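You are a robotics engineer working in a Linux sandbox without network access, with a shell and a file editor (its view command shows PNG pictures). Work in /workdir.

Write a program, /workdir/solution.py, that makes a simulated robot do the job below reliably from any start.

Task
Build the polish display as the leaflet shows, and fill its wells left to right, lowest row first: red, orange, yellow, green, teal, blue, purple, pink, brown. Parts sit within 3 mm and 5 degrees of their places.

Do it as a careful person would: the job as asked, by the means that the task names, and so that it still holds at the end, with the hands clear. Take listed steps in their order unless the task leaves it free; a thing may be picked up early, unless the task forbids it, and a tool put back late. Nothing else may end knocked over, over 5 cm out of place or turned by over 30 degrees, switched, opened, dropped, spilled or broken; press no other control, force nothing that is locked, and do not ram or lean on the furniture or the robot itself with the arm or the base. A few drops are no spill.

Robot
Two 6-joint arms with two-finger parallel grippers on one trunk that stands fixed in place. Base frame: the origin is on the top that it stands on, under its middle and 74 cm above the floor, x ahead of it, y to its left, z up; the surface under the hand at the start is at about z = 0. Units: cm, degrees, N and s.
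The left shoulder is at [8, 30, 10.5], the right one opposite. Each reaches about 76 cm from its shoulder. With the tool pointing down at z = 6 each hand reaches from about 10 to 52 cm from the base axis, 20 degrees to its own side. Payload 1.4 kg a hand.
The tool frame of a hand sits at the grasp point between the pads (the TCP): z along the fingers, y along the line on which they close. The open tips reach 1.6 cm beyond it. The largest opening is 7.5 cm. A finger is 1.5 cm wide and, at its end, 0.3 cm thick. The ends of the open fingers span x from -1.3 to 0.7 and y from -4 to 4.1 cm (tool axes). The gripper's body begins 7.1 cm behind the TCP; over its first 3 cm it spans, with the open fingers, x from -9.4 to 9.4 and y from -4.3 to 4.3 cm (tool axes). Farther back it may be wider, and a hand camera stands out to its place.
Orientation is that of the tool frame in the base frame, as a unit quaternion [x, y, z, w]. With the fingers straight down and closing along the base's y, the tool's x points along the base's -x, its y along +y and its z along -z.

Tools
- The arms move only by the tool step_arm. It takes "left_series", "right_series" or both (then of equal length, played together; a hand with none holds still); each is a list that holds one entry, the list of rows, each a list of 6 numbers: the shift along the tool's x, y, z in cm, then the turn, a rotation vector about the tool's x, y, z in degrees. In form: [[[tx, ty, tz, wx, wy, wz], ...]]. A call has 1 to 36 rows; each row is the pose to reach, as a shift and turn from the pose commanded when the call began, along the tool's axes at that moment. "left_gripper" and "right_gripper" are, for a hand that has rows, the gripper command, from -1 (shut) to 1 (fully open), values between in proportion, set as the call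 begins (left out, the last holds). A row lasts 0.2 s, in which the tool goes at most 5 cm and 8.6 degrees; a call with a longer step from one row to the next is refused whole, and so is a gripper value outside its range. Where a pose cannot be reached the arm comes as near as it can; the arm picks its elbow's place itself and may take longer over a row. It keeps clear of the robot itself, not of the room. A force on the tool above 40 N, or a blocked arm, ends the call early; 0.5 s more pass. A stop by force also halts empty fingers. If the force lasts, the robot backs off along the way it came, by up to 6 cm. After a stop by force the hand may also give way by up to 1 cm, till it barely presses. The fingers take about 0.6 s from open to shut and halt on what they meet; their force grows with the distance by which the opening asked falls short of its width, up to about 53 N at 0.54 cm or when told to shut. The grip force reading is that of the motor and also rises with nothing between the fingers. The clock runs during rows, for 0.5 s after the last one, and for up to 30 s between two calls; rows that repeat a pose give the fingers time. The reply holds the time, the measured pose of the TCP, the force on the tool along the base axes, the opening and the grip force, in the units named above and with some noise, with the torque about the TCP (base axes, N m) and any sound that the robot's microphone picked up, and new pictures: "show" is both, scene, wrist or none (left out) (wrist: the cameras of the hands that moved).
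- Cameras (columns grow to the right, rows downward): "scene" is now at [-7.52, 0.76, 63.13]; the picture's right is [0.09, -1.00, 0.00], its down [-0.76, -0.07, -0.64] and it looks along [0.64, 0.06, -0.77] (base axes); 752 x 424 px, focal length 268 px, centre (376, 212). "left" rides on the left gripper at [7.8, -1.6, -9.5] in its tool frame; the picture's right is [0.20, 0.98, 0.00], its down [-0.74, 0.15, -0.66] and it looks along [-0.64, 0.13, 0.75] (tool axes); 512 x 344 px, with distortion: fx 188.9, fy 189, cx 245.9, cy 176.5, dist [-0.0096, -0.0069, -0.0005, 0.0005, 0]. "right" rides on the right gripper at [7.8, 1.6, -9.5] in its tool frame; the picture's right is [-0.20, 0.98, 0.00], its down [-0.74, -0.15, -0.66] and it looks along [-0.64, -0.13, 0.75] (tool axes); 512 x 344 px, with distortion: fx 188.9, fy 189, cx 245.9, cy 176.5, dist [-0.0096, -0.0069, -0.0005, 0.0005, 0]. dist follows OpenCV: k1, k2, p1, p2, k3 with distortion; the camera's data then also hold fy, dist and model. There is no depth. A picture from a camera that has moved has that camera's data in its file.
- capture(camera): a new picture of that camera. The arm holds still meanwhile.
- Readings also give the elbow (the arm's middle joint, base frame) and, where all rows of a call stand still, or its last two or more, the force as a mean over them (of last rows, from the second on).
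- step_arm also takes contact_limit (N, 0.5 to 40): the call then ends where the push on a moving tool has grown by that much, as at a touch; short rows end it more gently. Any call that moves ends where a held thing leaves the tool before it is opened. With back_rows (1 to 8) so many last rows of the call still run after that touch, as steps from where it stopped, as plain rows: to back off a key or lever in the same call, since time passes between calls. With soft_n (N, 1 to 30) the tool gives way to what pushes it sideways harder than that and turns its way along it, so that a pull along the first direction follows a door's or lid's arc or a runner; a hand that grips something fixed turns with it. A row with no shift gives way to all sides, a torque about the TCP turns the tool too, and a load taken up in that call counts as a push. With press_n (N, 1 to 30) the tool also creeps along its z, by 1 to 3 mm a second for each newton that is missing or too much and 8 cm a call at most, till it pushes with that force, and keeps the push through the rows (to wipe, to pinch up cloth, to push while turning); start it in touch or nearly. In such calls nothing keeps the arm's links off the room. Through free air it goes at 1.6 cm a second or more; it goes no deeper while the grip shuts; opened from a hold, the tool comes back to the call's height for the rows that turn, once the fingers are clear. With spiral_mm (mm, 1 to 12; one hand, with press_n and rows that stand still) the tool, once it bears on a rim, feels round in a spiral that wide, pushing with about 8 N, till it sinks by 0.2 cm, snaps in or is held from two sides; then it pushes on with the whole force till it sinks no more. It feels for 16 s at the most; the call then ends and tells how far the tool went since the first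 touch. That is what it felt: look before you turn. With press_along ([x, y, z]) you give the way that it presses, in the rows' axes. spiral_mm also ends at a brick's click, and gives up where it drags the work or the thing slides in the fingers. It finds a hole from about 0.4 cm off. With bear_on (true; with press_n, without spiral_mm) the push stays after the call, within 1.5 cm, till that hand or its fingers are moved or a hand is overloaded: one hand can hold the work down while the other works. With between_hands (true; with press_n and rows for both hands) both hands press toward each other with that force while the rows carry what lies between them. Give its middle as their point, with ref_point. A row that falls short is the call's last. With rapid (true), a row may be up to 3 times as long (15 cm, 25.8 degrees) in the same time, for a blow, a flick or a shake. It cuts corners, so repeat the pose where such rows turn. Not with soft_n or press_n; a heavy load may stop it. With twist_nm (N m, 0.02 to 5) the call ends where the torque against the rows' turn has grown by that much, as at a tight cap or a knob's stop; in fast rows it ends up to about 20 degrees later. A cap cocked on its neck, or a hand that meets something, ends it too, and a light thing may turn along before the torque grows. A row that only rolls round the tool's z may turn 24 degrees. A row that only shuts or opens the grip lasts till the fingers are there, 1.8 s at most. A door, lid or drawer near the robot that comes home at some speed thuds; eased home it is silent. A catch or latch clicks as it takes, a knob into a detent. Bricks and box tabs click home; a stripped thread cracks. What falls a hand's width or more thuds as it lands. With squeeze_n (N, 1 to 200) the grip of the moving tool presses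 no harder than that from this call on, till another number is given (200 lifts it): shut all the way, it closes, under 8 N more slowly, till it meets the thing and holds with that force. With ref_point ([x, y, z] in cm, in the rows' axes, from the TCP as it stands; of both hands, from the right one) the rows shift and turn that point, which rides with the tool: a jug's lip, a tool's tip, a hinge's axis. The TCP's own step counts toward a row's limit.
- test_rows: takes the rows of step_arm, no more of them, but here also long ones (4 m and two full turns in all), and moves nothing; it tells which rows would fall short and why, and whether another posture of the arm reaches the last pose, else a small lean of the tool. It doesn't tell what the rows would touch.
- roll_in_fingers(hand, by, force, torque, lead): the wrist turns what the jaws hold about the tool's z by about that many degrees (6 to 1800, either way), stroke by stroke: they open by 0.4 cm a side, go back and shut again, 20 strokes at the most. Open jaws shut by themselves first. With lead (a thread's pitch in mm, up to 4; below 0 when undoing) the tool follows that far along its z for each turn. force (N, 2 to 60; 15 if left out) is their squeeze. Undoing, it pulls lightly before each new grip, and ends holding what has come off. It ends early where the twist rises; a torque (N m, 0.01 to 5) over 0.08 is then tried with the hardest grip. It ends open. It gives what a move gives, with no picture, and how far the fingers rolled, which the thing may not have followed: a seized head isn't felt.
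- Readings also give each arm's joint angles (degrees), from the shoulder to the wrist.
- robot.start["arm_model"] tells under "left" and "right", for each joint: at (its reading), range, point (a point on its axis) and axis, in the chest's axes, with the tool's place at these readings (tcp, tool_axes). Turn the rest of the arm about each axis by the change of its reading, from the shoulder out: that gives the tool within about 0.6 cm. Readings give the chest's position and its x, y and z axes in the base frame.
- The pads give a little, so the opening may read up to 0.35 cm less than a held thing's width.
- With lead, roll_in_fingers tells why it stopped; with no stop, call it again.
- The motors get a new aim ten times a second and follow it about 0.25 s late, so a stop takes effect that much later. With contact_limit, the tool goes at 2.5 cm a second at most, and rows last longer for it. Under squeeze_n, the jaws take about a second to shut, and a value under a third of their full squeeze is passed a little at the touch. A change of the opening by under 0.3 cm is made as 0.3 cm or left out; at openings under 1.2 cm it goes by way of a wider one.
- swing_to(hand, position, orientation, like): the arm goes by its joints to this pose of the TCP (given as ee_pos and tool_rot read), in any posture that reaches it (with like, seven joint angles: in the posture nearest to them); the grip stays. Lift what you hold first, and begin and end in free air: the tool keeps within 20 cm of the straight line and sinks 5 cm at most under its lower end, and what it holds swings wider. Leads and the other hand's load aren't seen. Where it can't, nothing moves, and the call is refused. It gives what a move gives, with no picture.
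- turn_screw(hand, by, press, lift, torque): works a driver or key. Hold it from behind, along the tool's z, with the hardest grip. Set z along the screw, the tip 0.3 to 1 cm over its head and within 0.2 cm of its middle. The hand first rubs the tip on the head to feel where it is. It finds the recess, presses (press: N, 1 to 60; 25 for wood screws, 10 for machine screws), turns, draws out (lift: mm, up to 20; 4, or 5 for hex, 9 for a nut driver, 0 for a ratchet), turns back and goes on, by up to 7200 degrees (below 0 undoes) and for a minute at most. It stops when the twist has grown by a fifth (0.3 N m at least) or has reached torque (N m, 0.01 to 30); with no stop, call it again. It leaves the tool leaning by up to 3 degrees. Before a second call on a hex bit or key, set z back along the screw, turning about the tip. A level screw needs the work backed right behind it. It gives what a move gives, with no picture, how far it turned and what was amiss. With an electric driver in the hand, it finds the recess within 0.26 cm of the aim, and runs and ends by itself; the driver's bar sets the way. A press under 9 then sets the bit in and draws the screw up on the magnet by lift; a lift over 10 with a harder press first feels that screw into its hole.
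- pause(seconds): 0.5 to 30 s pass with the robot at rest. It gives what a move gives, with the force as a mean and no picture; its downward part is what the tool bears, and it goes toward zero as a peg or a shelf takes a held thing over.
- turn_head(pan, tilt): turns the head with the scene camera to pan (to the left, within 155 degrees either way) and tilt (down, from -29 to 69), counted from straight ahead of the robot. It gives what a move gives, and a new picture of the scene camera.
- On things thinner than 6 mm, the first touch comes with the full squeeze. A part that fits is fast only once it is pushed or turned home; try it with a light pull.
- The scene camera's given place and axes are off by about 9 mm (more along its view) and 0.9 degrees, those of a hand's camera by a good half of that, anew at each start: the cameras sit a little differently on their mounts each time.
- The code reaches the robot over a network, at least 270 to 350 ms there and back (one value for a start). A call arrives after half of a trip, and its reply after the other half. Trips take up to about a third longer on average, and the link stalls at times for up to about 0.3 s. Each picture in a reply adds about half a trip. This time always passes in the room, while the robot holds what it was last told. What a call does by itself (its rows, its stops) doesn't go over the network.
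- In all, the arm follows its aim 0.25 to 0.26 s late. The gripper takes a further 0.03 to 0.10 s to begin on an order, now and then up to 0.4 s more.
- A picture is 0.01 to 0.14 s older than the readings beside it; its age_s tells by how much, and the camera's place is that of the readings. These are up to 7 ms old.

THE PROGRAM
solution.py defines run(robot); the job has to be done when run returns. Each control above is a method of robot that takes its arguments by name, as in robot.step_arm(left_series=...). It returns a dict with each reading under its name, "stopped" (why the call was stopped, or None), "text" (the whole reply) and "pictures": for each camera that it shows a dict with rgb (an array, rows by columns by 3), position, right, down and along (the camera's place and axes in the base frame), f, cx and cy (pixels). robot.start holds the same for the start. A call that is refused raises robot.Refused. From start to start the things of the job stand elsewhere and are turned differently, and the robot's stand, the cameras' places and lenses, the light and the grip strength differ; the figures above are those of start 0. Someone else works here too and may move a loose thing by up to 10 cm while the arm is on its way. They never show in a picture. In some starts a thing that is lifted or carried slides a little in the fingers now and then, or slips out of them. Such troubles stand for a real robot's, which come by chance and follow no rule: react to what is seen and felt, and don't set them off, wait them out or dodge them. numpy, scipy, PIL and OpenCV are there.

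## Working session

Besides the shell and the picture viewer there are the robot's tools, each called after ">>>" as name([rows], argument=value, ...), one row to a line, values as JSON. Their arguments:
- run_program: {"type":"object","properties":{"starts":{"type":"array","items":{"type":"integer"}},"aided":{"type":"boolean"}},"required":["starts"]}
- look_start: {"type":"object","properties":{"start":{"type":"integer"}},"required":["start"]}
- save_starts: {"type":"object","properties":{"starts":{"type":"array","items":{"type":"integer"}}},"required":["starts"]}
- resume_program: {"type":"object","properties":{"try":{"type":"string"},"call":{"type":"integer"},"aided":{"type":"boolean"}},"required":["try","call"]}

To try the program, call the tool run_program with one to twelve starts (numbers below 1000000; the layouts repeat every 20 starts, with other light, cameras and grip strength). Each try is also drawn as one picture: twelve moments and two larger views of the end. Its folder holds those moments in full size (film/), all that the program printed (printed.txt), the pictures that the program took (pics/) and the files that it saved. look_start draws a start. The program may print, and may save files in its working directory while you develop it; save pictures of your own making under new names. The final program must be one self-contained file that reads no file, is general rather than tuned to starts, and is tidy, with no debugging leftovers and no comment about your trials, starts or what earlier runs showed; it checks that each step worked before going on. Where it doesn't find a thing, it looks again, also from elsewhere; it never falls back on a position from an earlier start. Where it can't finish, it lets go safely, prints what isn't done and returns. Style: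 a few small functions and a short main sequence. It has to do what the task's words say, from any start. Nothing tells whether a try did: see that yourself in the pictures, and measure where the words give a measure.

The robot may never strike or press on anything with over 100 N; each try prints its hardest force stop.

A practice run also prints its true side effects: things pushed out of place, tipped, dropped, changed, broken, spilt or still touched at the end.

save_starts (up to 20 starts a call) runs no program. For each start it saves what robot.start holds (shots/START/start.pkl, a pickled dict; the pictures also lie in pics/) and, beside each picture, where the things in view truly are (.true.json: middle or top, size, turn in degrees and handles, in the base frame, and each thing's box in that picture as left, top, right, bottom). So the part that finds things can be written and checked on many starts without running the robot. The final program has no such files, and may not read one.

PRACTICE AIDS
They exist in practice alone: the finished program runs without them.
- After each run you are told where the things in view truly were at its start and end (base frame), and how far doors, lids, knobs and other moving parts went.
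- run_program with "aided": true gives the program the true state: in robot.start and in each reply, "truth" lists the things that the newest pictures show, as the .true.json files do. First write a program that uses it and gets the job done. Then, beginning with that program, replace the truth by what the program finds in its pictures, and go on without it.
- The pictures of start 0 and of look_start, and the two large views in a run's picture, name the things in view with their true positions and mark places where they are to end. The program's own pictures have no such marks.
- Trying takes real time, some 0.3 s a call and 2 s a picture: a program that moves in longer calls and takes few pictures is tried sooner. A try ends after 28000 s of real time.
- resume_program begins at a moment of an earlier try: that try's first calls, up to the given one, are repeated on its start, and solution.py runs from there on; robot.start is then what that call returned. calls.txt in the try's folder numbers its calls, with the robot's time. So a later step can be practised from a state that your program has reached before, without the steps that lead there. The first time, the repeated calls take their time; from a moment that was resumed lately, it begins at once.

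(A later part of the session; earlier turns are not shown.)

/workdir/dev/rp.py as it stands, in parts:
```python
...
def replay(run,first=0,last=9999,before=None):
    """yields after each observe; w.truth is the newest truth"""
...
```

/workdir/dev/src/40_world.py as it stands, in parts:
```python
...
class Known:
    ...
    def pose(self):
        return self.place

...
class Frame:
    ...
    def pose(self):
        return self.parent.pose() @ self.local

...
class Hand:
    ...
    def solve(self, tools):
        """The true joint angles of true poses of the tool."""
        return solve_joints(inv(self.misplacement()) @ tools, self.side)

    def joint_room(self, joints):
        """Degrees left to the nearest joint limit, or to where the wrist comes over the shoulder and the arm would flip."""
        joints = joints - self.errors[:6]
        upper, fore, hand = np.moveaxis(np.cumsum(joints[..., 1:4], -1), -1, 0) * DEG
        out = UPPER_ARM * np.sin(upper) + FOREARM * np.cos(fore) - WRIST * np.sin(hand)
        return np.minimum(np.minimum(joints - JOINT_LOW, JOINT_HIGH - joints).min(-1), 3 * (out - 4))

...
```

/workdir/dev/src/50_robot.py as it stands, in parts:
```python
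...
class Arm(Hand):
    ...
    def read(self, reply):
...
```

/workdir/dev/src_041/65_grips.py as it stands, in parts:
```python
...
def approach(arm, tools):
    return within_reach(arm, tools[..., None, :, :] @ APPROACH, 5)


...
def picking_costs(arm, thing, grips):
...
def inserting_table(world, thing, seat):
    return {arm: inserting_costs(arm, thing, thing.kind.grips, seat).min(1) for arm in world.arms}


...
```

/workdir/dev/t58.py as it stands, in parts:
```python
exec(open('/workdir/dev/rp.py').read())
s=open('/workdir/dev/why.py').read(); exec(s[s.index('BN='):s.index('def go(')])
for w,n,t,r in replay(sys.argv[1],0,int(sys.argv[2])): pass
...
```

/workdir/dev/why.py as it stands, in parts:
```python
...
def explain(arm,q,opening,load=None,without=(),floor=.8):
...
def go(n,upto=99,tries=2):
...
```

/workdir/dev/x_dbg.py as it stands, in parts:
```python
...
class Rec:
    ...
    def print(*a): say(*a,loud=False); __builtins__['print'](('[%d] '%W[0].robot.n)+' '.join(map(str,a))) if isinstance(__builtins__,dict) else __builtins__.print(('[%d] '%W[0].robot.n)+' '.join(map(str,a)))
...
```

>>> run_program(starts=[26,30,35,37], aided=true)

```text
start 26: the program ran to its end; ended at 848 s after 226 calls; force stops 0; side effects: none; picture: runs/042_start26/film.png
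truly, at the start (base frame, cm): marble display foot middle [31.2, 10.0, 0.9], turned -89.0 degrees; stepped side panel middle [27.3, 48.6, 11.0], turned -84.0 degrees; stepped side panel middle [27.9, 43.2, 11.0], turned -84.0 degrees; white display shelf middle [29.4, 28.1, 1.6], turned 6.0 degrees; square red gel bottle middle [30.5, -24.2, 4.0], turned -89.0 degrees; square orange gel bottle middle [25.4, -30.5, 4.0], turned -89.0 degrees; square yellow gel bottle middle [48.4, -17.7, 1.3], turned 39.0 degrees; white display shelf middle [29.0, -9.2, 1.6], turned -169.0 degrees; square green gel bottle middle [46.7, -33.5, 3.2], turned 37.0 degrees; square teal gel bottle middle [17.9, -16.8, 4.0], turned 8.0 degrees; square blue gel bottle middle [38.8, -30.1, 4.0], turned 58.0 degrees; white display shelf middle [30.4, -17.2, 1.6], turned 1.0 degrees; square purple gel bottle middle [30.6, -30.4, 4.0], turned -89.0 degrees; square pink gel bottle middle [25.3, -24.3, 4.0], turned -89.0 degrees; gold front rail middle [38.9, 34.5, 1.7], turned 0.0 degrees; pink header sign middle [28.4, 38.3, 2.6], turned 6.0 degrees
truly, at the end (base frame, cm): marble display foot middle [31.2, 10.0, 0.9], turned -89.0 degrees; stepped side panel middle [31.3, 1.2, 10.6], turned -89.0 degrees; stepped side panel middle [5.8, -4.1, 0.4], turned -168.0 degrees; white display shelf middle [32.5, 30.9, 2.8], turned 27.0 degrees; square red gel bottle middle [30.5, -24.2, 4.0], turned -89.0 degrees; square orange gel bottle middle [25.4, -30.5, 4.0], turned -89.0 degrees; square yellow gel bottle middle [48.4, -17.7, 1.3], turned 39.0 degrees; white display shelf middle [19.2, -9.8, 1.6], turned 129.0 degrees; square green gel bottle middle [46.7, -33.5, 3.2], turned 37.0 degrees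; square teal gel bottle middle [11.5, -18.5, 1.2], turned 127.0 degrees; square blue gel bottle middle [38.8, -30.1, 4.0], turned 58.0 degrees; white display shelf middle [12.4, 10.0, 1.2], turned -59.0 degrees; square purple gel bottle middle [30.6, -30.4, 4.0], turned -89.0 degrees; square pink gel bottle middle [25.3, -24.3, 4.0], turned -89.0 degrees; square brown gel bottle middle [13.4, -33.6, 3.2], turned -124.0 degrees; gold front rail middle [39.1, 34.7, 1.7], turned -2.0 degrees
[81] [81] DROP hover shelf [-5.2 -0.1  9.3] low 8.1
[83] Trying again: the shelf slipped out of the fingers.
[90] Trying again: no grip fits the shelf.
[90] Trying again: no grip fits the shelf.
[90] Trying again: no grip fits the shelf.
[136] Trying again: the shelf does not sit right.
[154] [154] DROP air shelf [-12.1 -21.8  11.1] low 3.9
[156] Trying again: the shelf slipped out of the fingers.
[172] [172] DROP air shelf [-0.8 19.5 15.9] low 7.8
[174] Trying again: the shelf slipped out of the fingers.
[216] FAILED shelf the shelf did not go in
[216] Giving up: the shelf did not go in.
[226] Not in place: shelf, shelf, shelf, rail, red bottle, orange bottle, yellow bottle, green bottle, teal bottle, blue bottle, purple bottle, pink bottle, brown bottle, header.
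[226] seated 2 misses 8 clock 847.8 real 808 MB 474

start 30: the program ran to its end; ended at 1182 s after 248 calls; force stops 0; side effects: riser shelf1 on the floor; riser shelf0 is still touched; picture: runs/042_start30/film.png
truly, at the start (base frame, cm): marble display foot middle [37.9, 22.7, 0.9], turned -80.0 degrees; stepped side panel middle [36.7, 63.3, 11.0], turned -91.0 degrees; stepped side panel middle [36.7, 57.9, 11.0], turned -91.0 degrees; white display shelf middle [36.5, 42.7, 1.6], turned -1.0 degrees; square red gel bottle middle [41.5, -9.9, 4.0], turned -134.0 degrees; square orange gel bottle middle [32.1, -15.4, 4.0], turned -90.0 degrees; square yellow gel bottle middle [49.9, -22.8, 1.3], turned 12.0 degrees; white display shelf middle [37.3, 5.0, 1.6], turned 0.0 degrees; square green gel bottle middle [55.4, -11.2, 1.2], turned -45.0 degrees; square teal gel bottle middle [16.6, 0.2, 3.2], turned -148.0 degrees; square blue gel bottle middle [39.0, -17.6, 4.0], turned -106.0 degrees; white display shelf middle [37.3, -2.2, 1.6], turned 0.0 degrees; square purple gel bottle middle [44.3, -18.1, 4.0], turned 140.0 degrees; square pink gel bottle middle [32.1, -9.2, 4.0], turned -90.0 degrees; square brown gel bottle middle [7.1, -7.2, 3.2], turned 58.0 degrees; gold front rail middle [29.6, 47.8, 1.7], turned -5.0 degrees
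truly, at the end (base frame, cm): marble display foot middle [37.9, 22.7, 0.9], turned -80.0 degrees; stepped side panel middle [39.4, 14.0, 10.6], turned -80.0 degrees; stepped side panel middle [36.4, 31.3, 10.6], turned -80.0 degrees; white display shelf middle [38.5, 41.9, 37.5], turned 23.0 degrees; square red gel bottle middle [41.5, -9.9, 4.0], turned -134.0 degrees; square orange gel bottle middle [32.1, -15.4, 4.0], turned -90.0 degrees; square yellow gel bottle middle [49.9, -22.8, 1.3], turned 12.0 degrees; square green gel bottle middle [55.4, -11.2, 1.2], turned -45.0 degrees; square teal gel bottle middle [16.6, 0.2, 3.2], turned -148.0 degrees; square blue gel bottle middle [39.0, -17.6, 4.0], turned -106.0 degrees; white display shelf middle [33.1, 21.8, 4.8], turned -80.0 degrees; square purple gel bottle middle [44.3, -18.1, 4.0], turned 140.0 degrees; square pink gel bottle middle [32.1, -9.2, 4.0], turned -90.0 degrees; square brown gel bottle middle [7.1, -7.2, 3.2], turned 58.0 degrees; gold front rail middle [29.6, 47.8, 1.7], turned -5.0 degrees; pink header sign middle [36.6, 52.9, 2.6], turned -1.0 degrees
[84] [84] DROP lift shelf [ -4.7 -24.4   5.5] low 4.6
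[86] Trying again: the shelf slipped out of the fingers.
[110] [110] DROP air shelf [-20.1 -40.9  16. ] low 5.8
[112] Trying again: the shelf slipped out of the fingers.
[147] Trying again: no grip fits the shelf.
[147] Trying again: no grip fits the shelf.
[163] [163] DROP hover shelf [-0.5 -0.1 12.8] low 11.7
[165] Trying again: the shelf slipped out of the fingers.
[192] Trying again: that grip no longer fits the shelf.
[209] Trying again: the fingers missed the shelf.
[245] Trying again: no grip fits the shelf.
[245] Trying again: no grip fits the shelf.
[245] FAILED shelf no grip fits the shelf
[245] Giving up: no grip fits the shelf.
[248] Not in place: shelf, shelf, rail, red bottle, orange bottle, yellow bottle, green bottle, teal bottle, blue bottle, purple bottle, pink bottle, brown bottle, header.
[248] seated 3 misses 10 clock 1181.8 real 1286 MB 484

start 35: the program ran to its end; ended at 761 s after 224 calls; force stops 0; side effects: none; picture: runs/042_start35/film.png
truly, at the start (base frame, cm): marble display foot middle [34.6, 4.0, 0.9], turned -91.0 degrees; stepped side panel middle [35.2, 43.9, 11.0], turned -98.0 degrees; stepped side panel middle [34.5, 38.6, 11.0], turned -98.0 degrees; white display shelf middle [32.4, 23.5, 1.6], turned -8.0 degrees; square red gel bottle middle [48.0, -33.2, 4.0], turned 128.0 degrees; square orange gel bottle middle [31.4, -33.9, 4.0], turned -90.0 degrees; square yellow gel bottle middle [47.0, -27.6, 4.0], turned -90.0 degrees; white display shelf middle [36.5, -13.5, 1.6], turned 0.0 degrees; square green gel bottle middle [41.8, -33.9, 4.0], turned -90.0 degrees; square teal gel bottle middle [19.2, -17.5, 1.3], turned -30.0 degrees; square blue gel bottle middle [40.3, -27.7, 4.0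], turned -61.0 degrees; white display shelf middle [36.6, -20.7, 1.6], turned 0.0 degrees; square purple gel bottle middle [36.6, -33.9, 4.0], turned -90.0 degrees; square pink gel bottle middle [31.4, -27.7, 4.0], turned -90.0 degrees; square brown gel bottle middle [14.5, -25.2, 3.2], turned -50.0 degrees; gold front rail middle [33.2, 29.1, 1.7], turned -8.0 degrees
truly, at the end (base frame, cm): marble display foot middle [34.6, 4.0, 0.9], turned -91.0 degrees; stepped side panel middle [34.6, -4.8, 10.6], turned -91.0 degrees; stepped side panel middle [34.7, 12.8, 10.6], turned -91.0 degrees; white display shelf middle [32.4, 23.5, 1.6], turned -8.0 degrees; square red gel bottle middle [48.0, -33.2, 4.0], turned 128.0 degrees; square orange gel bottle middle [31.4, -33.9, 4.0], turned -90.0 degrees; square yellow gel bottle middle [47.0, -27.6, 4.0], turned -90.0 degrees; white display shelf middle [16.4, 2.9, 0.8], turned 81.0 degrees; square green gel bottle middle [41.8, -33.9, 4.0], turned -90.0 degrees; square teal gel bottle middle [19.2, -17.5, 1.3], turned -30.0 degrees; square blue gel bottle middle [40.3, -27.7, 4.0], turned -61.0 degrees; white display shelf middle [29.8, 4.1, 4.8], turned 89.0 degrees; square purple gel bottle middle [36.6, -33.9, 4.0], turned -90.0 degrees; square pink gel bottle middle [31.4, -27.7, 4.0], turned -90.0 degrees; square brown gel bottle middle [14.5, -25.2, 3.2], turned -50.0 degrees; gold front rail middle [33.2, 29.1, 1.7], turned -8.0 degrees
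[90] [90] DROP hover shelf [-5.1  0.2  9.6] low 8.5
[92] Trying again: the shelf slipped out of the fingers.
[111] [111] DROP hover shelf [-5.4  0.   9.3] low 8.2
[113] Trying again: the shelf slipped out of the fingers.
[147] Trying again: the shelf did not go in.
[158] Trying again: the shelf did not go in.
[170] Trying again: the shelf did not go in.
[179] Trying again: the shelf did not go in.
[188] Trying again: the shelf did not go in.
[215] FAILED shelf the shelf did not go in
[215] Giving up: the shelf did not go in.
[224] Not in place: shelf, shelf, shelf, rail, red bottle, orange bottle, yellow bottle, green bottle, teal bottle, blue bottle, purple bottle, pink bottle, brown bottle, header.
[224] seated 2 misses 8 clock 760.3 real 516 MB 454

start 37: the program ran to its end; ended at 716 s after 192 calls; force stops 0; side effects: none; picture: runs/042_start37/film.png
truly, at the start (base frame, cm): marble display foot middle [38.2, 16.0, 0.9], turned -87.0 degrees; stepped side panel middle [36.4, 54.5, 11.0], turned -90.0 degrees; stepped side panel middle [36.4, 49.1, 11.0], turned -90.0 degrees; white display shelf middle [36.3, 33.9, 1.6], turned 0.0 degrees; square red gel bottle middle [37.3, -19.2, 4.0], turned -90.0 degrees; square orange gel bottle middle [32.1, -25.4, 4.0], turned -90.0 degrees; square yellow gel bottle middle [43.3, -32.8, 1.3], turned 159.0 degrees; white display shelf middle [37.3, -5.0, 1.6], turned 0.0 degrees; square green gel bottle middle [49.1, -27.0, 4.0], turned 116.0 degrees; square teal gel bottle middle [20.4, -17.5, 3.2], turned -82.0 degrees; square blue gel bottle middle [37.9, -27.3, 4.0], turned -157.0 degrees; white display shelf middle [37.3, -12.2, 1.6], turned 0.0 degrees; square purple gel bottle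 middle [50.1, -18.2, 4.0], turned 94.0 degrees; square pink gel bottle middle [32.1, -19.2, 4.0], turned -90.0 degrees; square brown gel bottle middle [12.5, -12.1, 3.2], turned 167.0 degrees; gold front rail middle [40.6, 39.8, 1.7], turned -8.0 degrees
truly, at the end (base frame, cm): marble display foot middle [38.2, 16.0, 0.9], turned -87.0 degrees; stepped side panel middle [38.8, 7.2, 10.6], turned -87.0 degrees; stepped side panel middle [37.7, 24.8, 10.6], turned -87.0 degrees; white display shelf middle [42.7, 16.3, 12.5], turned -86.0 degrees; square red gel bottle middle [37.3, -19.2, 4.0], turned -90.0 degrees; square orange gel bottle middle [32.1, -25.4, 4.0], turned -90.0 degrees; square yellow gel bottle middle [43.3, -32.8, 1.3], turned 159.0 degrees; white display shelf middle [38.3, 16.1, 8.3], turned 93.0 degrees; square green gel bottle middle [49.1, -27.0, 4.0], turned 116.0 degrees; square teal gel bottle middle [20.4, -17.5, 3.2], turned -82.0 degrees; square blue gel bottle middle [37.9, -27.3, 4.0], turned -157.0 degrees; white display shelf middle [33.4, 15.7, 4.8], turned 93.0 degrees; square purple gel bottle middle [50.1, -18.2, 4.0], turned 94.0 degrees; square pink gel bottle middle [32.1, -19.2, 4.0], turned -90.0 degrees; square brown gel bottle middle [12.5, -12.1, 3.2], turned 167.0 degrees; gold front rail middle [40.6, 39.8, 1.7], turned -8.0 degrees
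[103] [103] DROP lift shelf [ -2.2 -20.7   5.4] low 4.5
[105] Trying again: the shelf slipped out of the fingers.
[174] [174] DROP close shelf [ 4.5  0.1 14.7] low 13.5
[176] Trying again: the shelf slipped out of the fingers.
[190] Trying again: no grip fits the shelf.
[190] Trying again: no grip fits the shelf.
[190] Trying again: no grip fits the shelf.
[190] Trying again: no grip fits the shelf.
[190] Trying again: no grip fits the shelf.
[190] Trying again: no grip fits the shelf.
[190] FAILED shelf no grip fits the shelf
[190] Giving up: no grip fits the shelf.
[192] Not in place: shelf, rail, red bottle, orange bottle, yellow bottle, green bottle, teal bottle, blue bottle, purple bottle, pink bottle, brown bottle, header.
[192] seated 4 misses 9 clock 715.5 real 519 MB 484
```

```bash
cd /workdir; grep -v "  see\|   target" runs/042_start35/log.txt | awk -F'[][]' '$2>=88 && $2<=160' | cut -c1-190
```

```text
[90] DROP hover shelf [-5.1  0.2  9.6] low 8.5
[90] [90] DROP hover shelf [-5.1  0.2  9.6] low 8.5
[92]   !! insert the shelf slipped out of the fingers
[92] Trying again: the shelf slipped out of the fingers.
[92] search
[96]   detect-lp False 0.29 [32.2  4.1  1.5] [0. 0. 1.]
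[96]   detect shelf hint [32.2   4.09  1.5 ]  2.8s
[97]   detect-lp False 0.40 [32.1  4.3  1.4] [0. 0. 1.]
[97]   detect-lp True 0.40 [28.5  3.8  7. ] [ 0.6   0.08 -0.79]
[97]   detect shelf hint [32.15  4.25  1.45]  11.3s
[99]   detect-lp False 0.37 [26.5  4.9  0.7] [-0.  0. -1.]
[99]   detect-lp True 0.48 [29.8  4.   5. ] [-0.04 -0.01  1.  ]
[99]   detect shelf FOUND T[29.7, 4.1, 4.8] y89 t0 d[ 0.16 -0.22  0.01] t0  11.7s
[99]   -> plan_pick right 4.2/15@(0.0,-0.3,2.1) 0s
[99] close_in right shelf 4.2/15@(0.0,-0.3,2.1)
[106]   -> close_in w 4.14 err [ 0.01  0.1   0.19 -0.08 -0.14 -0.11] T[36.6, -13.4, 1.6] y0 t0 d[ 0.08 -0.26 -0.06] t0 8s
[107] insert right shelf
[111] DROP hover shelf [-5.4  0.   9.3] low 8.2
[111] [111] DROP hover shelf [-5.4  0.   9.3] low 8.2
[113]   !! insert the shelf slipped out of the fingers
[113] Trying again: the shelf slipped out of the fingers.
[113] search
[117]   detect-lp False 0.24 [26.2  4.9  1.2] [-0.  0. -1.]
[117]   detect shelf hint [26.25  4.92  1.19]  2.9s
[118]   detect-lp False 0.36 [26.4  4.9  0.9] [-0.  0. -1.]
[118]   detect-lp True 0.37 [25.7  4.4  1.9] [-0.16 -0.03 -0.99]
[118]   detect shelf hint [25.73  4.41  1.91]  8.9s
[120]   detect-lp False 0.42 [26.6  4.7  0.7] [-0.  0. -1.]
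[120]   detect-lp True 0.43 [26.7  4.9  0.4] [-0.11 -0.06 -0.99]
[120]   detect shelf hint [26.7   4.86  0.36]  8.6s
[122]   detect-lp False 0.48 [26.6  4.9  0.8] [-0.  0. -1.]
[122]   detect-lp True 0.46 [26.6  4.9  0.5] [-0.1   0.01 -0.99]
[122]   detect shelf FOUND T[29.7, 4.1, 4.8] y89 t0 d[-2.91  0.59 -3.77] t179  19.7s
[122]   -> plan_pick right 4.2/45@(-0.0,0.8,1.6) 0s
[122] close_in right shelf 4.2/45@(-0.0,0.8,1.6)
[130]   -> close_in w 4.14 err [-0.03 -0.15 -0.03  0.52 -0.29 -0.52] T[29.4, 4.2, 6.4] y89 t0 d[ 0.07 -0.32 -0.01] t0 11s
[131] find_upside shelf
[134]   -> darkness 0.2711722 4s
[137]   -> darkness -0.004212936 5s
[137] insert right shelf
[146]   -> misfit [1.29 1.7  1.61] [   0.01    1.3     1.66    2.18    0.1  -179.18] T[29.7, 5.5, 6.4] y90 t1 d[ 0.13 -0.33  0.05] t1 0s
[147]   !! insert the shelf did not go in
[147] Trying again: the shelf did not go in.
[147] insert right shelf
[157]   -> misfit [1.7  1.97 2.84] [   0.19    1.71    1.77    3.86    0.97 -178.72] T[30.0, 5.6, 6.5] y90 t2 d[-0.   -0.03  0.07] t2 0s
[158]   !! insert the shelf did not go in
[158] Trying again: the shelf did not go in.
[158] insert right shelf
```

View /workdir/runs/042_start35/film.png

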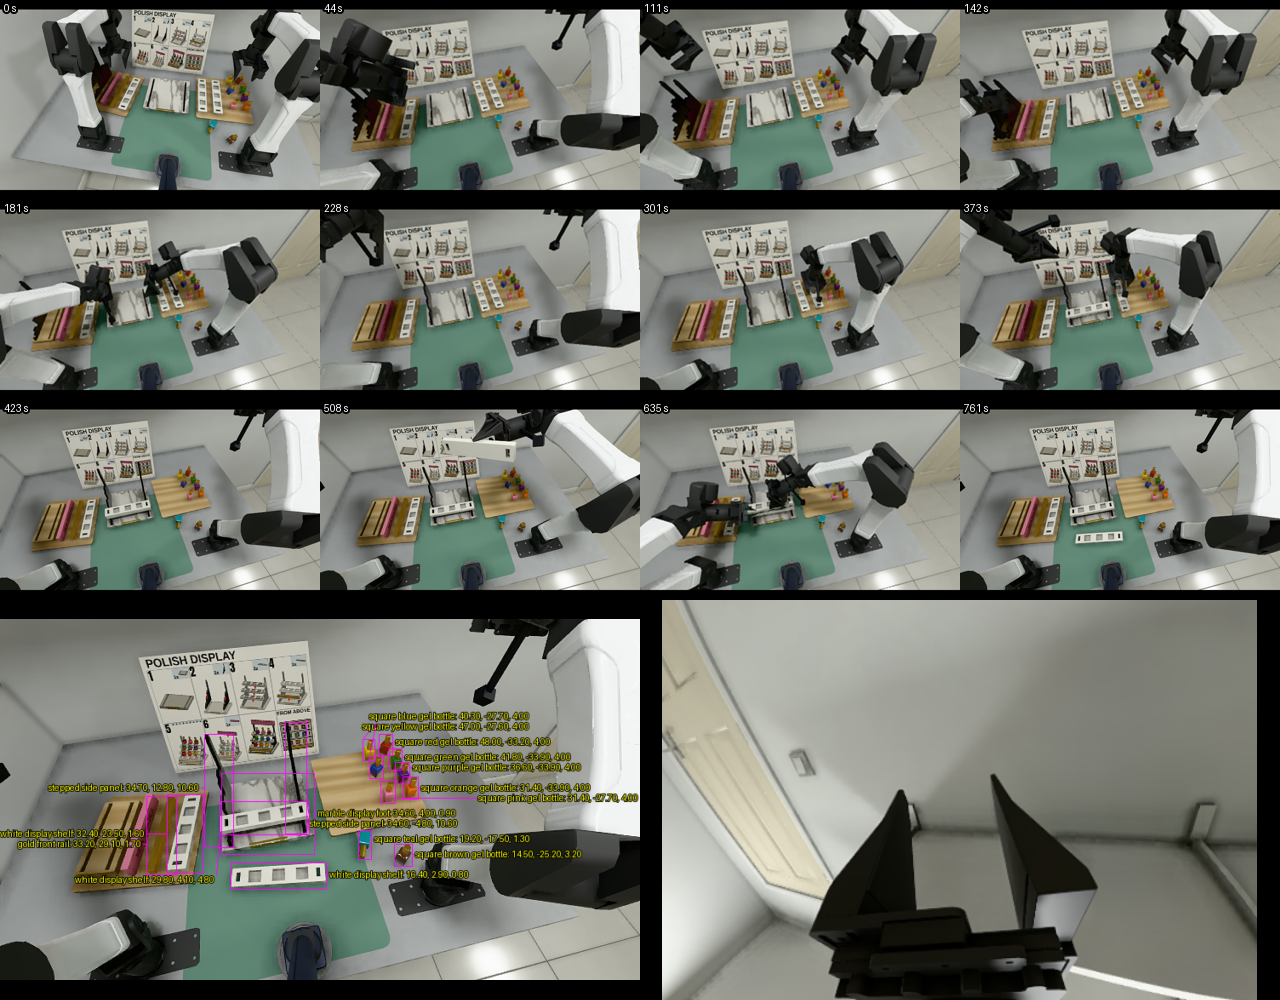

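```bash
cd /workdir && f(){ grep -v "  see\|   target\|detect shelf hint" runs/$1/log.txt | awk -F'[][]' -v a=$2 -v b=$3 '$2>=a && $2<=b' | cut -c1-170; }; f 042_start26 81 216 | grep -v "\] \[[0-9]*\] DROP\|!!" | head -90
```

```text
[81] DROP hover shelf [-5.2 -0.1  9.3] low 8.1
[83] Trying again: the shelf slipped out of the fingers.
[83] search
[87]   detect-lp False 0.29 [28.1 10.6  1.6] [0. 0. 1.]
[88]   detect-lp False 0.40 [28.2 10.9  1.6] [0. 0. 1.]
[88]   detect-lp True 0.41 [26.5 10.3  4.5] [ 0.1  -0.07  0.99]
[90]   detect-lp False 0.33 [27.9 10.6  2. ] [0. 0. 1.]
[90]   detect-lp True 0.47 [25.8  9.9  5.6] [-0.08  0.    1.  ]
[90]   detect shelf FOUND T[26.1, 10.1, 5.4] y90 t4 d[-0.31  0.02  0.09] t4  8.9s
[90]   -> plan_pick None 13s
[90]   -> plan_pick None 20s
[90]   -> plan_pick None 13s
[90]   -> plan_pick None 18s
[90]   -> plan_pick None 20s
[90]   -> plan_pick None 16s
[90] Trying again: no grip fits the shelf.
[90]   -> plan_pick None 12s
[90]   -> plan_pick None 11s
[90]   -> plan_pick None 12s
[90]   -> plan_pick None 13s
[90]   -> plan_pick None 19s
[90]   -> plan_pick None 14s
[90] Trying again: no grip fits the shelf.
[90]   -> plan_pick None 15s
[90]   -> plan_pick None 15s
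[90]   -> plan_pick None 15s
[90]   -> plan_pick None 19s
[90]   -> plan_pick None 13s
[90]   -> plan_pick None 11s
[90] Trying again: no grip fits the shelf.
[90]   -> plan_pick right 4.2/45@(-0.0,0.8,1.6) 0s
[90] close_in right shelf 4.2/45@(-0.0,0.8,1.6)
[103]   -> close_in w 4.17 err [-0.02 -0.08  0.02 -0.14 -0.11  0.04] T[26.2, 10.1, 5.4] y90 t4 d[-0.38  0.16 -0.01] t4 17s
[104] find_upside shelf
[107]   -> darkness -0.16235425 5s
[107]   -> darkness None 0s
[107] hand_over right [  14.  -22.   52. -113.   43.  -94.]
[109] close_in left shelf 4.2/0@(-0.0,-2.6,1.9)
[117]   -> close_in w 4.17 err [ 0.04  0.14  0.01 -0.05 -0.29  0.41] T[33.5, -7.0, 20.7] y12 t93 d[-0.21  0.1   0.05] t87 12s
[119] insert left shelf
[129]   -> misfit [0.07 0.04 1.54] [   0.02    0.01    0.01    2.33   -0.37 -179.66] T[26.2, 9.9, 4.8] y92 t179 d[-0.31  0.1   0.03] t1 0s
[132]   -> misfit [0.04 0.06 0.  ] [-0.  0.  0. -0.  0. -0.] T[26.3, 10.0, 3.8] y91 t173 d[-0.42 -0.    1.02] t0 0s
[134]   -> misfit [0.05 0.09 0.  ] [-0.  0.  0.  0. -0. -0.] T[26.3, 10.0, 3.8] y91 t173 d[-0.42 -0.01  1.03] t0 0s
[136]   -> misfit [0.05 0.11 0.  ] [-0. -0.  0. -0. -0. -0.] T[26.3, 10.0, 3.8] y91 t173 d[-0.42 -0.01  1.03] t0 0s
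[136] Trying again: the shelf does not sit right.
[136] search
[140]   detect-lp False 0.26 [27.6  9.5  1.3] [-0.  0. -1.]
[140]   detect-lp False 0.46 [ 11.2 -18.    1.8] [-1.  0.  0.]
[140]   detect teal bottle hint [ 11.18 -18.04   1.76]  1.8s
[141]   detect-lp False 0.39 [27.6  9.7  1.3] [-0.  0. -1.]
[141]   detect-lp True 0.36 [27.   9.3  2.3] [-0.07 -0.24 -0.97]
[141]   detect-lp False 0.61 [ 11.2 -18.1   1.8] [-1.  0.  0.]
[141]   detect-lp True 0.59 [ 11.4 -18.2   2. ] [-0.93  0.19 -0.31]
[141]   detect teal bottle hint [ 11.24 -18.06   1.78]  3.3s
[143]   detect-lp False 0.33 [26.3  9.9  2.1] [-0.  0. -1.]
[143]   detect-lp True 0.47 [26.2  9.9  3.6] [-0.04 -0.1  -0.99]
[143]   detect shelf FOUND T[26.3, 10.0, 3.8] y91 t173 d[-0.3   0.06  0.04] t173  10.4s
[143]   detect-lp False 0.61 [ 11.2 -18.    1.9] [-1.  0.  0.]
[143]   detect-lp True 0.59 [ 11.3 -17.8   3.1] [-0.88  0.17 -0.44]
[143]   detect teal bottle hint [ 11.18 -18.     1.92]  4.1s
[145]   detect-lp False 0.68 [ 11.4 -18.3   1.2] [-1.  0.  0.]
[145]   detect-lp True 0.66 [ 11.5 -18.4   1.7] [-0.91  0.37 -0.2 ]
[145]   detect teal bottle FOUND T[11.5, -18.5, 1.2] y127 t92 d[-0.13  0.13  0.21] t90  5.0s
[145]   -> plan_pick right 4.2/15@(0.0,-0.3,2.1) 0s
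[145] close_in right shelf 4.2/15@(0.0,-0.3,2.1)
[152]   -> close_in w 4.13 err [-0.15 -0.03  0.01  0.02 -0.1  -0.02] T[29.0, -9.0, 1.6] y-167 t0 d[-0.2   0.1   0.03] t0 7s
[154] DROP air shelf [-12.1 -21.8  11.1] low 3.9
[156] Trying again: the shelf slipped out of the fingers.
[156] search
[159]   detect-lp False 0.47 [19.2 -9.9  1.4] [0. 0. 1.]
[160]   detect-lp False 0.63 [19.2 -9.9  1.2] [-0.  0. -1.]
[160]   detect-lp True 0.59 [17.7 -9.4  4.6] [-0.07 -0.11 -0.99]
[162]   detect-lp False 0.71 [19.1 -9.8  1.6] [-0.  0. -1.]
[162]   detect-lp True 0.68 [19.1 -9.8  1.6] [ 0.07 -0.01 -1.  ]
[162]   detect shelf FOUND T[19.2, -9.8, 1.6] y129 t0 d[-0.15  0.04  0.07] t178  7.2s
[162]   -> plan_pick left 4.2/0@(-0.0,0.0,1.9) 0s
[162] close_in left shelf 4.2/0@(-0.0,0.0,1.9)
[169]   -> close_in w 4.13 err [ 0.06 -0.05 -0.02  0.19  0.35 -0.05] T[29.4, 28.0, 1.6] y6 t0 d[-0.38  0.21  0.01] t0 9s
[172] DROP air shelf [-0.8 19.5 15.9] low 7.8
[174] Trying again: the shelf slipped out of the fingers.
[174] search
[177]   detect-lp False 0.36 [32.7 31.2  1.1] [-0.  0. -1.]
[178]   detect-lp False 0.51 [32.8 31.3  0.9] [-0.  0. -1.]
[178]   detect-lp True 0.50 [30.7 29.4  5.4] [ 0.18 -0.03 -0.98]
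[180]   detect-lp False 0.56 [32.5 31.2  1.4] [-0.  0. -1.]
[180]   detect-lp True 0.56 [32.5 31.   2.6] [-0.12  0.1  -0.99]
[180]   detect shelf FOUND T[32.5, 30.9, 2.8] y27 t10 d[-0.28  0.13 -0.04] t172  7.8s
[180]   -> plan_pick right 4.2/135@(0.0,-0.8,0.0) 0s
[180] close_in right shelf 4.2/135@(0.0,-0.8,0.0)
[188]   -> close_in w 4.13 err [ 0.    0.07 -0.   -0.05 -0.08 -0.31] T[26.2, 10.0, 3.8] y91 t173 d[-0.13  0.2  -0.03] t173 11s
```

View /workdir/runs/042_start26/film.png

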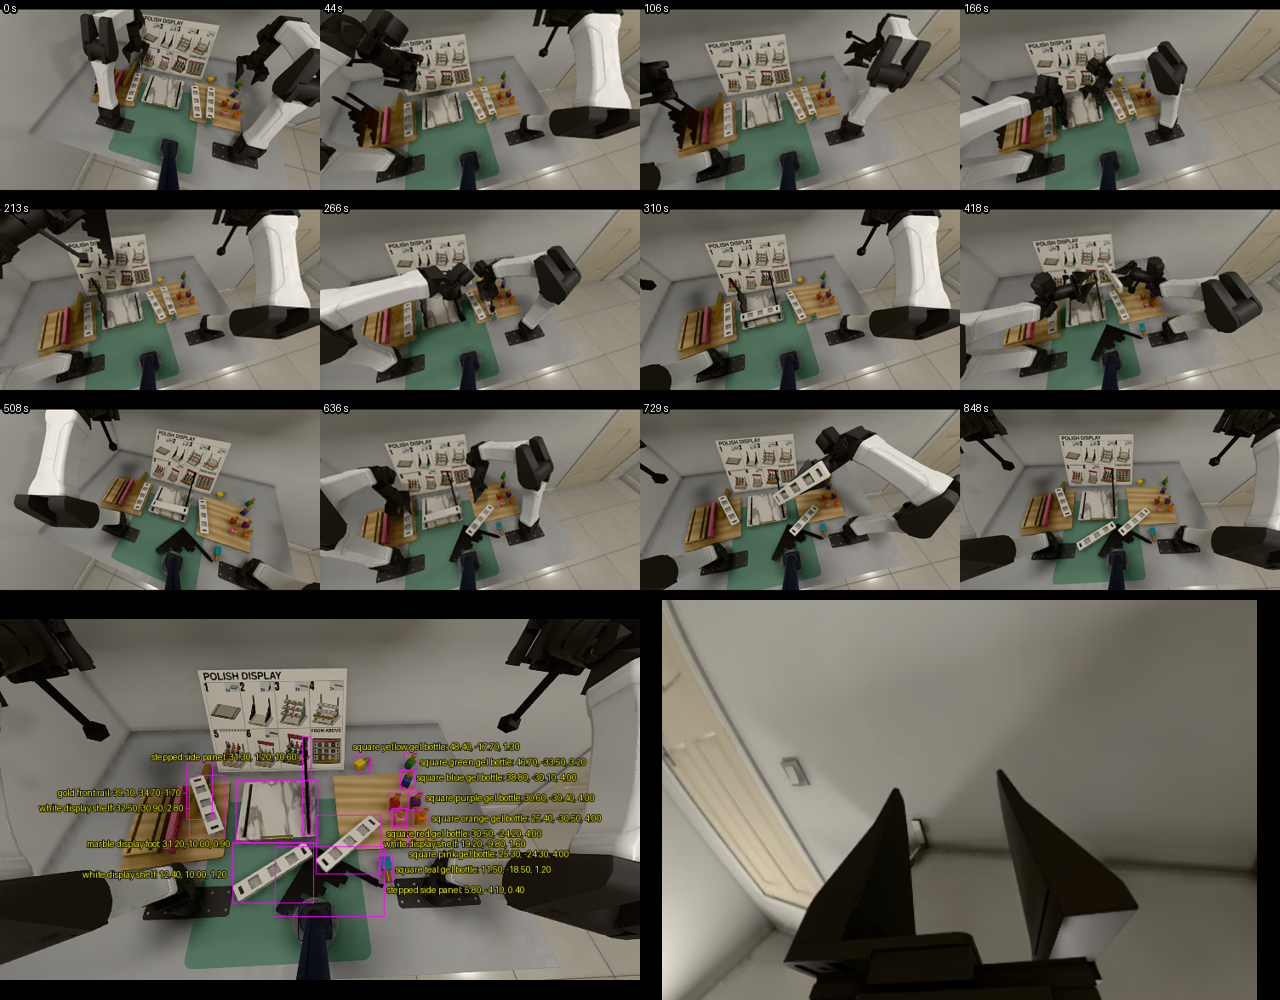

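```bash
cd /workdir && f(){ grep -v "  see\|   target\|detect shelf hint\|plan_pick None" runs/$1/log.txt | awk -F'[][]' -v a=$2 -v b=$3 '$2>=a && $2<=b' | cut -c1-150 | grep -v "\] \[[0-9]*\] DROP\|!!"; }; f 042_start30 84 246 | grep -v "detect-lp False 0.[0-4]\|detect-lp True 0.[0-3]" | head -70; f 042_start37 174 190 | grep -v "Trying" | tail -12
```

```text
[84] DROP lift shelf [ -4.7 -24.4   5.5] low 4.6
[86] Trying again: the shelf slipped out of the fingers.
[86] search
[91]   detect-lp False 0.63 [37.3 -2.4  1.3] [-0.  0. -1.]
[91]   detect-lp True 0.59 [37.  -2.3  1.7] [-0.1  0.  -1. ]
[93]   detect-lp False 0.71 [37.3 -2.4  1.4] [0. 0. 1.]
[93]   detect-lp True 0.66 [37.3 -2.4  1.5] [ 0.01 -0.01 -1.  ]
[93]   detect shelf FOUND T[37.3, -2.4, 1.6] y0 t0 d[-0.17  0.03 -0.1 ] t0  15.3s
[93]   -> plan_pick left 4.2/15@(-0.0,0.3,2.1) 0s
[93] close_in left shelf 4.2/15@(-0.0,0.3,2.1)
[106]   -> close_in w 4.15 err [ 0.01  0.06  0.02 -0.17  0.09 -0.02] T[37.3, 5.1, 1.6] y0 t0 d[-0.16 -0.15 -0.07] t1 13s
[110] DROP air shelf [-20.1 -40.9  16. ] low 5.8
[112] Trying again: the shelf slipped out of the fingers.
[112] search
[119]   detect shelf FOUND T[36.5, 42.7, 1.6] y-1 t0 d[ -6.65 -20.7   -0.58] t179  11.9s
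[119]   -> plan_pick left 4.2/15@(0.0,-0.3,2.1) 0s
[119] close_in left shelf 4.2/15@(0.0,-0.3,2.1)
[128]   -> close_in w 4.13 err [-0.04 -0.17 -0.07  0.17  0.24 -0.2 ] T[37.3, -2.4, 1.6] y0 t0 d[-0.15 -0.   -0.05] t0 11s
[129] find_upside shelf
[133]   -> darkness 0.43508255 4s
[133] insert left shelf
[144]   -> misfit [0.06 0.15 1.32] [   0.03   -0.1     0.03    1.96   -0.67 -179.95] T[33.1, 21.9, 4.8] y-80 t1 d[-0.14 -0.22  0.01] t1 0s
[147]   -> misfit [0.04 0.03 0.19] [ 0.02 -0.03  0.01 -0.16  0.03 -0.1 ] T[33.1, 21.9, 4.8] y-80 t0 d[-0.14 -0.14 -0.01] t0 0s
[147]   -> confirm OK 1s
[147] Trying again: no grip fits the shelf.
[147] Trying again: no grip fits the shelf.
[147]   -> plan_pick left 4.2/0@(-0.0,0.0,1.9) 0s
[147] close_in left shelf 4.2/0@(-0.0,0.0,1.9)
[158]   -> close_in w 4.15 err [-0.02 -0.04  0.02  0.28 -0.01  0.06] T[36.6, 42.7, 1.6] y0 t0 d[-0.28 -0.01 -0.08] t0 8s
[159] insert left shelf
[163] DROP hover shelf [-0.5 -0.1 12.8] low 11.7
[165] Trying again: the shelf slipped out of the fingers.
[165] search
[169]   detect-lp True 0.42 [36.9 19.4 11.2] [ 0.75  0.4  -0.52]
[171]   detect-lp True 0.49 [38.  22.   9.2] [ 0.48 -0.05 -0.88]
[171]   detect shelf FOUND T[37.9, 22.2, 9.5] y-80 t0 d[ 0.2  -0.02 -0.32] t150  9.1s
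[171]   -> plan_pick left 4.2/165@(-0.0,0.3,-0.3) 1s
[171] close_in left shelf 4.2/165@(-0.0,0.3,-0.3)
[180]   -> close_in w 4.39 err [-0.02  0.08 -0.08 -0.82  0.03 -0.43] T[37.9, 22.2, 9.5] y-80 t0 d[-0.22 -0.14 -0.08] t158 9s
[181] find_upside shelf
[181]   -> darkness None 0s
[184]   -> darkness 0.1419414 5s
[184] hand_over left [-10.  -7.  11. -23. -29.  58.]
[185] close_in right shelf 1.6/90@(-0.6,-7.6,0.8)
[190] STOP stopped in row 5 (right hand): the force on the tool changed by as much as was asked; the 
[192] Trying again: that grip no longer fits the shelf.
[192] hand_over left [ -27.   -9.   22. -102.  -56.   85.]
[196] close_in right shelf 4.2/45@(0.0,-3.5,1.7)
[207] STOP stopped in row 1 (left hand): the held thing left the tool; the commanded pose is now the 
[209] Trying again: the fingers missed the shelf.
[209] search
[217]   detect teal bottle hint [16.24  0.24  3.5 ]  3.7s
[221]   detect teal bottle hint [16.15  0.23  3.74]  5.6s
[224]   detect teal bottle FOUND T[16.6, 0.2, 3.2] y-148 t0 d[-0.16  0.02  0.09] t0  5.9s
[245] Trying again: no grip fits the shelf.
[245] Trying again: no grip fits the shelf.
[245] FAILED shelf no grip fits the shelf
[245] Giving up: no grip fits the shelf.
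[181]   detect-lp True 0.28 [43.8 23.5 10.6] [-0.66  0.69 -0.3 ]
[184]   detect-lp False 0.25 [54.1 21.6  2. ] [-1.  0.  0.]
[184]   detect-lp True 0.29 [44.4 25.8 10.8] [-0.6  -0.67 -0.44]
[186]   detect-lp False 0.39 [30.2 16.4  0.8] [-0.  0. -1.]
[186]   detect-lp True 0.37 [30.2 16.6  0.5] [ 0.12 -0.01 -0.99]
[188]   detect-lp False 0.40 [30.2 16.4  0.7] [-0.  0. -1.]
[188]   detect-lp True 0.37 [30.4 16.3  1.7] [-0.48  0.   -0.88]
[190]   detect-lp False 0.46 [30.2 16.5  0.7] [-0.  0. -1.]
[190]   detect-lp True 0.41 [30.4 15.9  2. ] [-0.62  0.01 -0.78]
[190]   detect shelf FOUND T[33.4, 15.7, 4.8] y93 t0 d[-3.04  0.67 -3.8 ] t179  33.2s
[190] FAILED shelf no grip fits the shelf
[190] Giving up: no grip fits the shelf.
```

View /workdir/runs/042_start30/film.png

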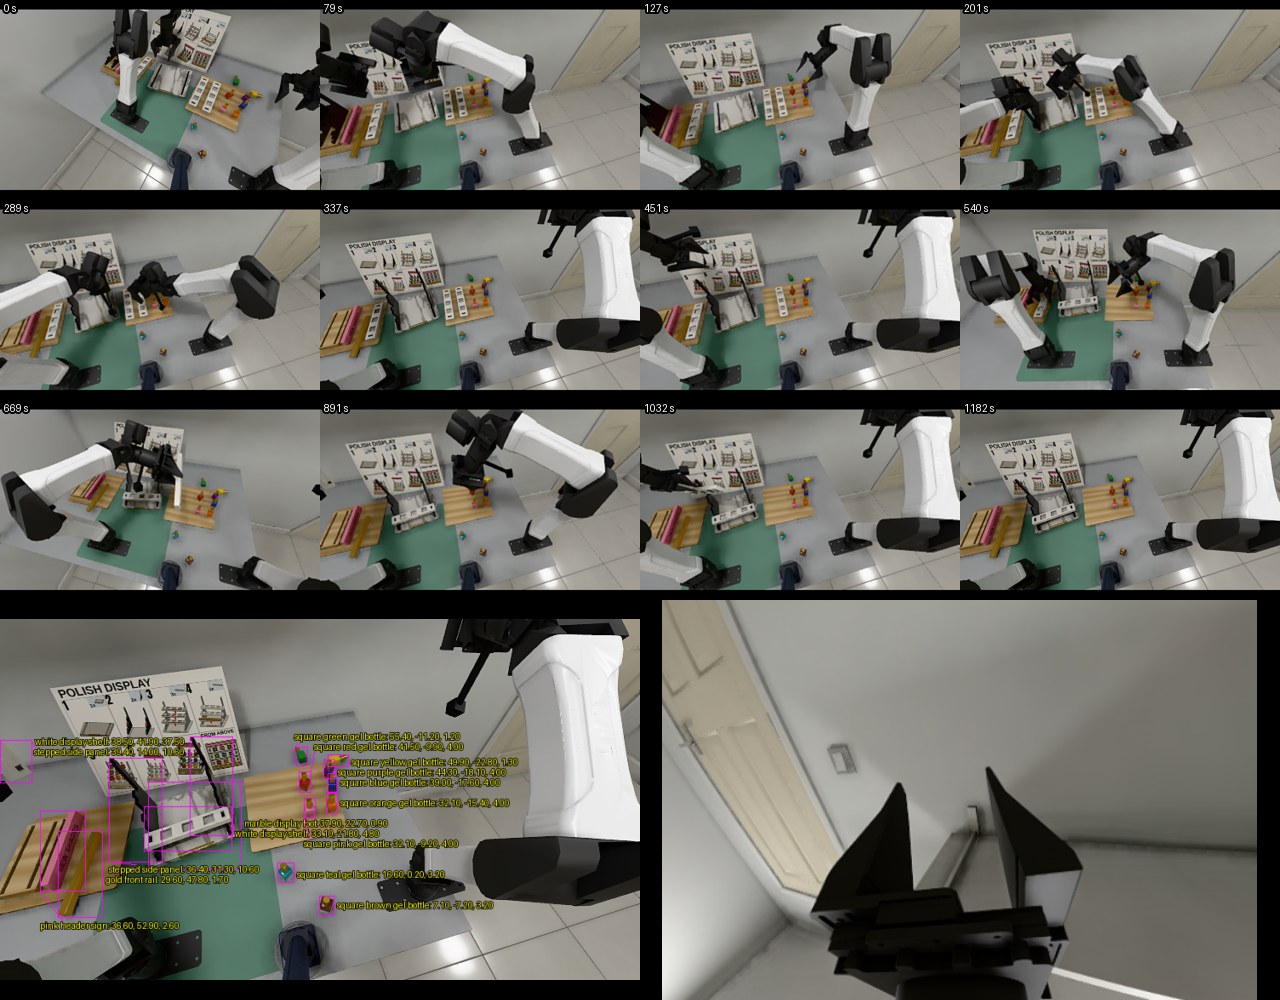

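```bash
cd /workdir && cat dev/lib.py | head -30; sed -n 1,22p dev/why.py; cat > /tmp/t.py <<'EOF'
exec(open('/workdir/dev/rp.py').read())
s=open('/workdir/dev/why.py').read(); exec(s[s.index('BN='):s.index('def go(')])
for w,n,t,r in replay('042_start26',90,90): pass
th=[t for t in w.things if t.tumbled][0]; seat=w.steps[2][1]; print(th.pose().round(2))
g=th.kind.grips; ins=inserting_table(w,th,seat)
for a in w.arms:
    pc=picking_costs(a,th,g); print(a.name,np.isfinite(pc).sum(),np.isfinite(ins[a]).sum())
    for i in np.argsort(ins[a])[:6]:
        q=a.solve(approach(a,th.pose()@g['pose'][i])); print(g['width'][i],g['pose'][i][:3,3].round(1),round(ins[a][i],1),pc[i],a.joint_room(q).round(0),explain(a,q[0],g['width'][i]+1.4,None)[1][:2])
EOF
python3 /tmp/t.py
```

```text
import glob,pickle,json,sys,os,time
for _f in sorted(glob.glob('/workdir/dev/src/*.py')): exec(compile(open(_f).read(),_f,'exec'))
np.set_printoptions(precision=2,suppress=True,linewidth=170)
def start(s): return pickle.load(open(f'/workdir/shots/{s}/start.pkl','rb'))
def truth(s):
    T={}
    for c in ['scene','left','right']:
        for t in json.load(open(f'/workdir/shots/{s}/pics/000_{c}.true.json'))['things']: T[(t['name'],tuple(t['centre']))]=t
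    return list(T.values())
def canvas(rgb,k=3,gamma=.7): return cv2.resize((255*(np.clip(rgb[...,::-1],0,255)/255.)**gamma).astype(np.uint8),None,fx=k,fy=k,interpolation=cv2.INTER_CUBIC)
def dots(im,px,k=3,col=(0,0,255),r=1):
    for p in px: cv2.circle(im,tuple(int(round(v*16)) for v in (p+.5)*k-.5),int(r*16),col,-1,cv2.LINE_AA,4)
def cam_pose(p): return pose(Rotation.from_matrix(np.c_[p['right'],p['down'],p['along']]).as_matrix(),p['position'])
def tool_pose(r,side): return pose(Rotation.from_quat(r[side+'_tool_rot']).as_matrix(),r[side+'_ee_pos'])
def grid(ims,cols,out='/workdir/pics/a.png'):
    h=max(i.shape[0] for i in ims); w=max(i.shape[1] for i in ims)
    ims=[cv2.copyMakeBorder(i,0,h-i.shape[0],0,w-i.shape[1],0) for i in ims]
    while len(ims)%cols: ims.append(ims[0]*0)
    cv2.imwrite(out,np.vstack([np.hstack(ims[i:i+cols]) for i in range(0,len(ims),cols)]))
import sys
ARGS=sys.argv[1:]; __name__='x'
exec(open('/workdir/dev/fake.py').read())
BN=['f+','f-','palm','cam','base','upper','fore','j5','wrist','load']
def explain(arm,q,opening,load=None,without=(),floor=.8):
    w=arm.world; fr=arm.frames(q[None]); B=arm.bodies(fr,opening)+([(load[0],fr[6]@load[1])] if load else []); o=w.other(arm)
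    S={'table':w.solids(floor=floor)[:1],'furn':np.array(w.furniture),'other':o.solids(),'self0':LINK_BODIES[0].planes@inv(fr[0][0]),'self1':LINK_BODIES[1].planes@inv(fr[1][0])}
    S.update({t.name+str(i):t.solids() for i,t in enumerate(w.found()) if t is not arm.held and t not in without}); out=[]
    for bn,b in zip(BN,B):
        for sn,s in S.items():
            if bn=='base' or sn.startswith('self') and bn in('upper','fore'): continue
            out.append((round(float(clearance([b],s)[0]),2),bn,sn))
    return q.round(0),sorted(out)[:3]
_fr=find_route
def find_route(arm,goal,opening,margin):
    r=_fr(arm,goal,opening,margin)
    if r is None and margin<2: print(' from',explain(arm,arm.true_joints(),opening,load_of(arm)),'\n to',explain(arm,goal,opening,load_of(arm)),'\n other',arm.world.other(arm).true_joints().round(0))
    return r
def go(n,upto=99,tries=2):
    global LOG
    rb=Fake(n); w=World(rb); w.n=n; steps=list_steps(w); survey(w)
    for k,(things,seat) in enumerate(steps):
[[-1.    0.   -0.01 25.8 ]
 [-0.01 -1.    0.07 10.06]
 [-0.01  0.07  1.    4.69]
 [ 0.    0.    0.    1.  ]]
left 41 50
4.2 [-0.   0.   1.9] 2.6 inf [-11. -10. -10. -10. -10. -10. -10. -10. -10.] [(0.7, 'f+', 'shelf4'), (0.7, 'f-', 'shelf4')]
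4.2 [-0.   0.   1.9] 2.6 3.2231122228970026 [32. 30. 28. 26. 24. 22. 19. 15. 12.] [(0.7, 'f+', 'shelf4'), (0.7, 'f-', 'shelf4')]
4.2 [ 0.  -0.3  1.9] 2.7 3.2383534043148305 [43. 41. 38. 36. 34. 32. 28. 25. 21.] [(0.7, 'f+', 'shelf4'), (0.7, 'f-', 'shelf4')]
4.2 [-0.   0.3  1.9] 2.7 inf [-19. -19. -20. -20. -20. -20. -20. -20. -20.] [(0.7, 'f+', 'shelf4'), (0.7, 'f-', 'shelf4')]
4.2 [-0.   0.3  2.1] 3.1 inf [-19. -19. -20. -20. -20. -20. -20. -20. -20.] [(0.7, 'f+', 'shelf4'), (0.7, 'f-', 'shelf4')]
4.2 [ 0.  -0.3  2.1] 3.1 3.649398964999193 [42. 40. 38. 36. 34. 31. 28. 24. 21.] [(0.7, 'f+', 'shelf4'), (0.7, 'f-', 'shelf4')]
right 25 36
4.2 [-0.   0.3  1.9] 2.7 3.873493228518986 [25. 23. 22. 20. 18. 15. 12.  9.  9.] [(-3.28, 'fore', 'other'), (-3.25, 'j5', 'other')]
4.2 [ 0.  -0.3  1.9] 2.7 inf [-42. -42. -42. -42. -42. -42. -42. -42. -42.] [(-3.61, 'fore', 'other'), (-2.93, 'j5', 'other')]
4.2 [-0.   0.5  1.8] 2.8 2.963298748344159 [48. 47. 45. 44. 42. 40. 38. 35. 32.] [(0.7, 'f+', 'shelf4'), (0.7, 'f-', 'shelf4')]
4.2 [ 0.  -0.6  1.8] 2.8 inf [-46. -47. -47. -47. -47. -47. -47. -47. -47.] [(-2.41, 'fore', 'other'), (-0.52, 'f+', 'shelf4')]
4.2 [-0.   0.8  1.6] 3.1 2.668639621143128 [66. 65. 65. 65. 65. 63. 61. 58. 55.] [(0.7, 'f+', 'shelf4'), (0.7, 'f-', 'shelf4')]
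4.2 [ 0.  -0.8  1.6] 3.1 inf [-51. -52. -52. -52. -52. -52. -52. -52. -52.] [(-2.75, 'fore', 'other'), (-2.59, 'cam', 'shelf4')]
```

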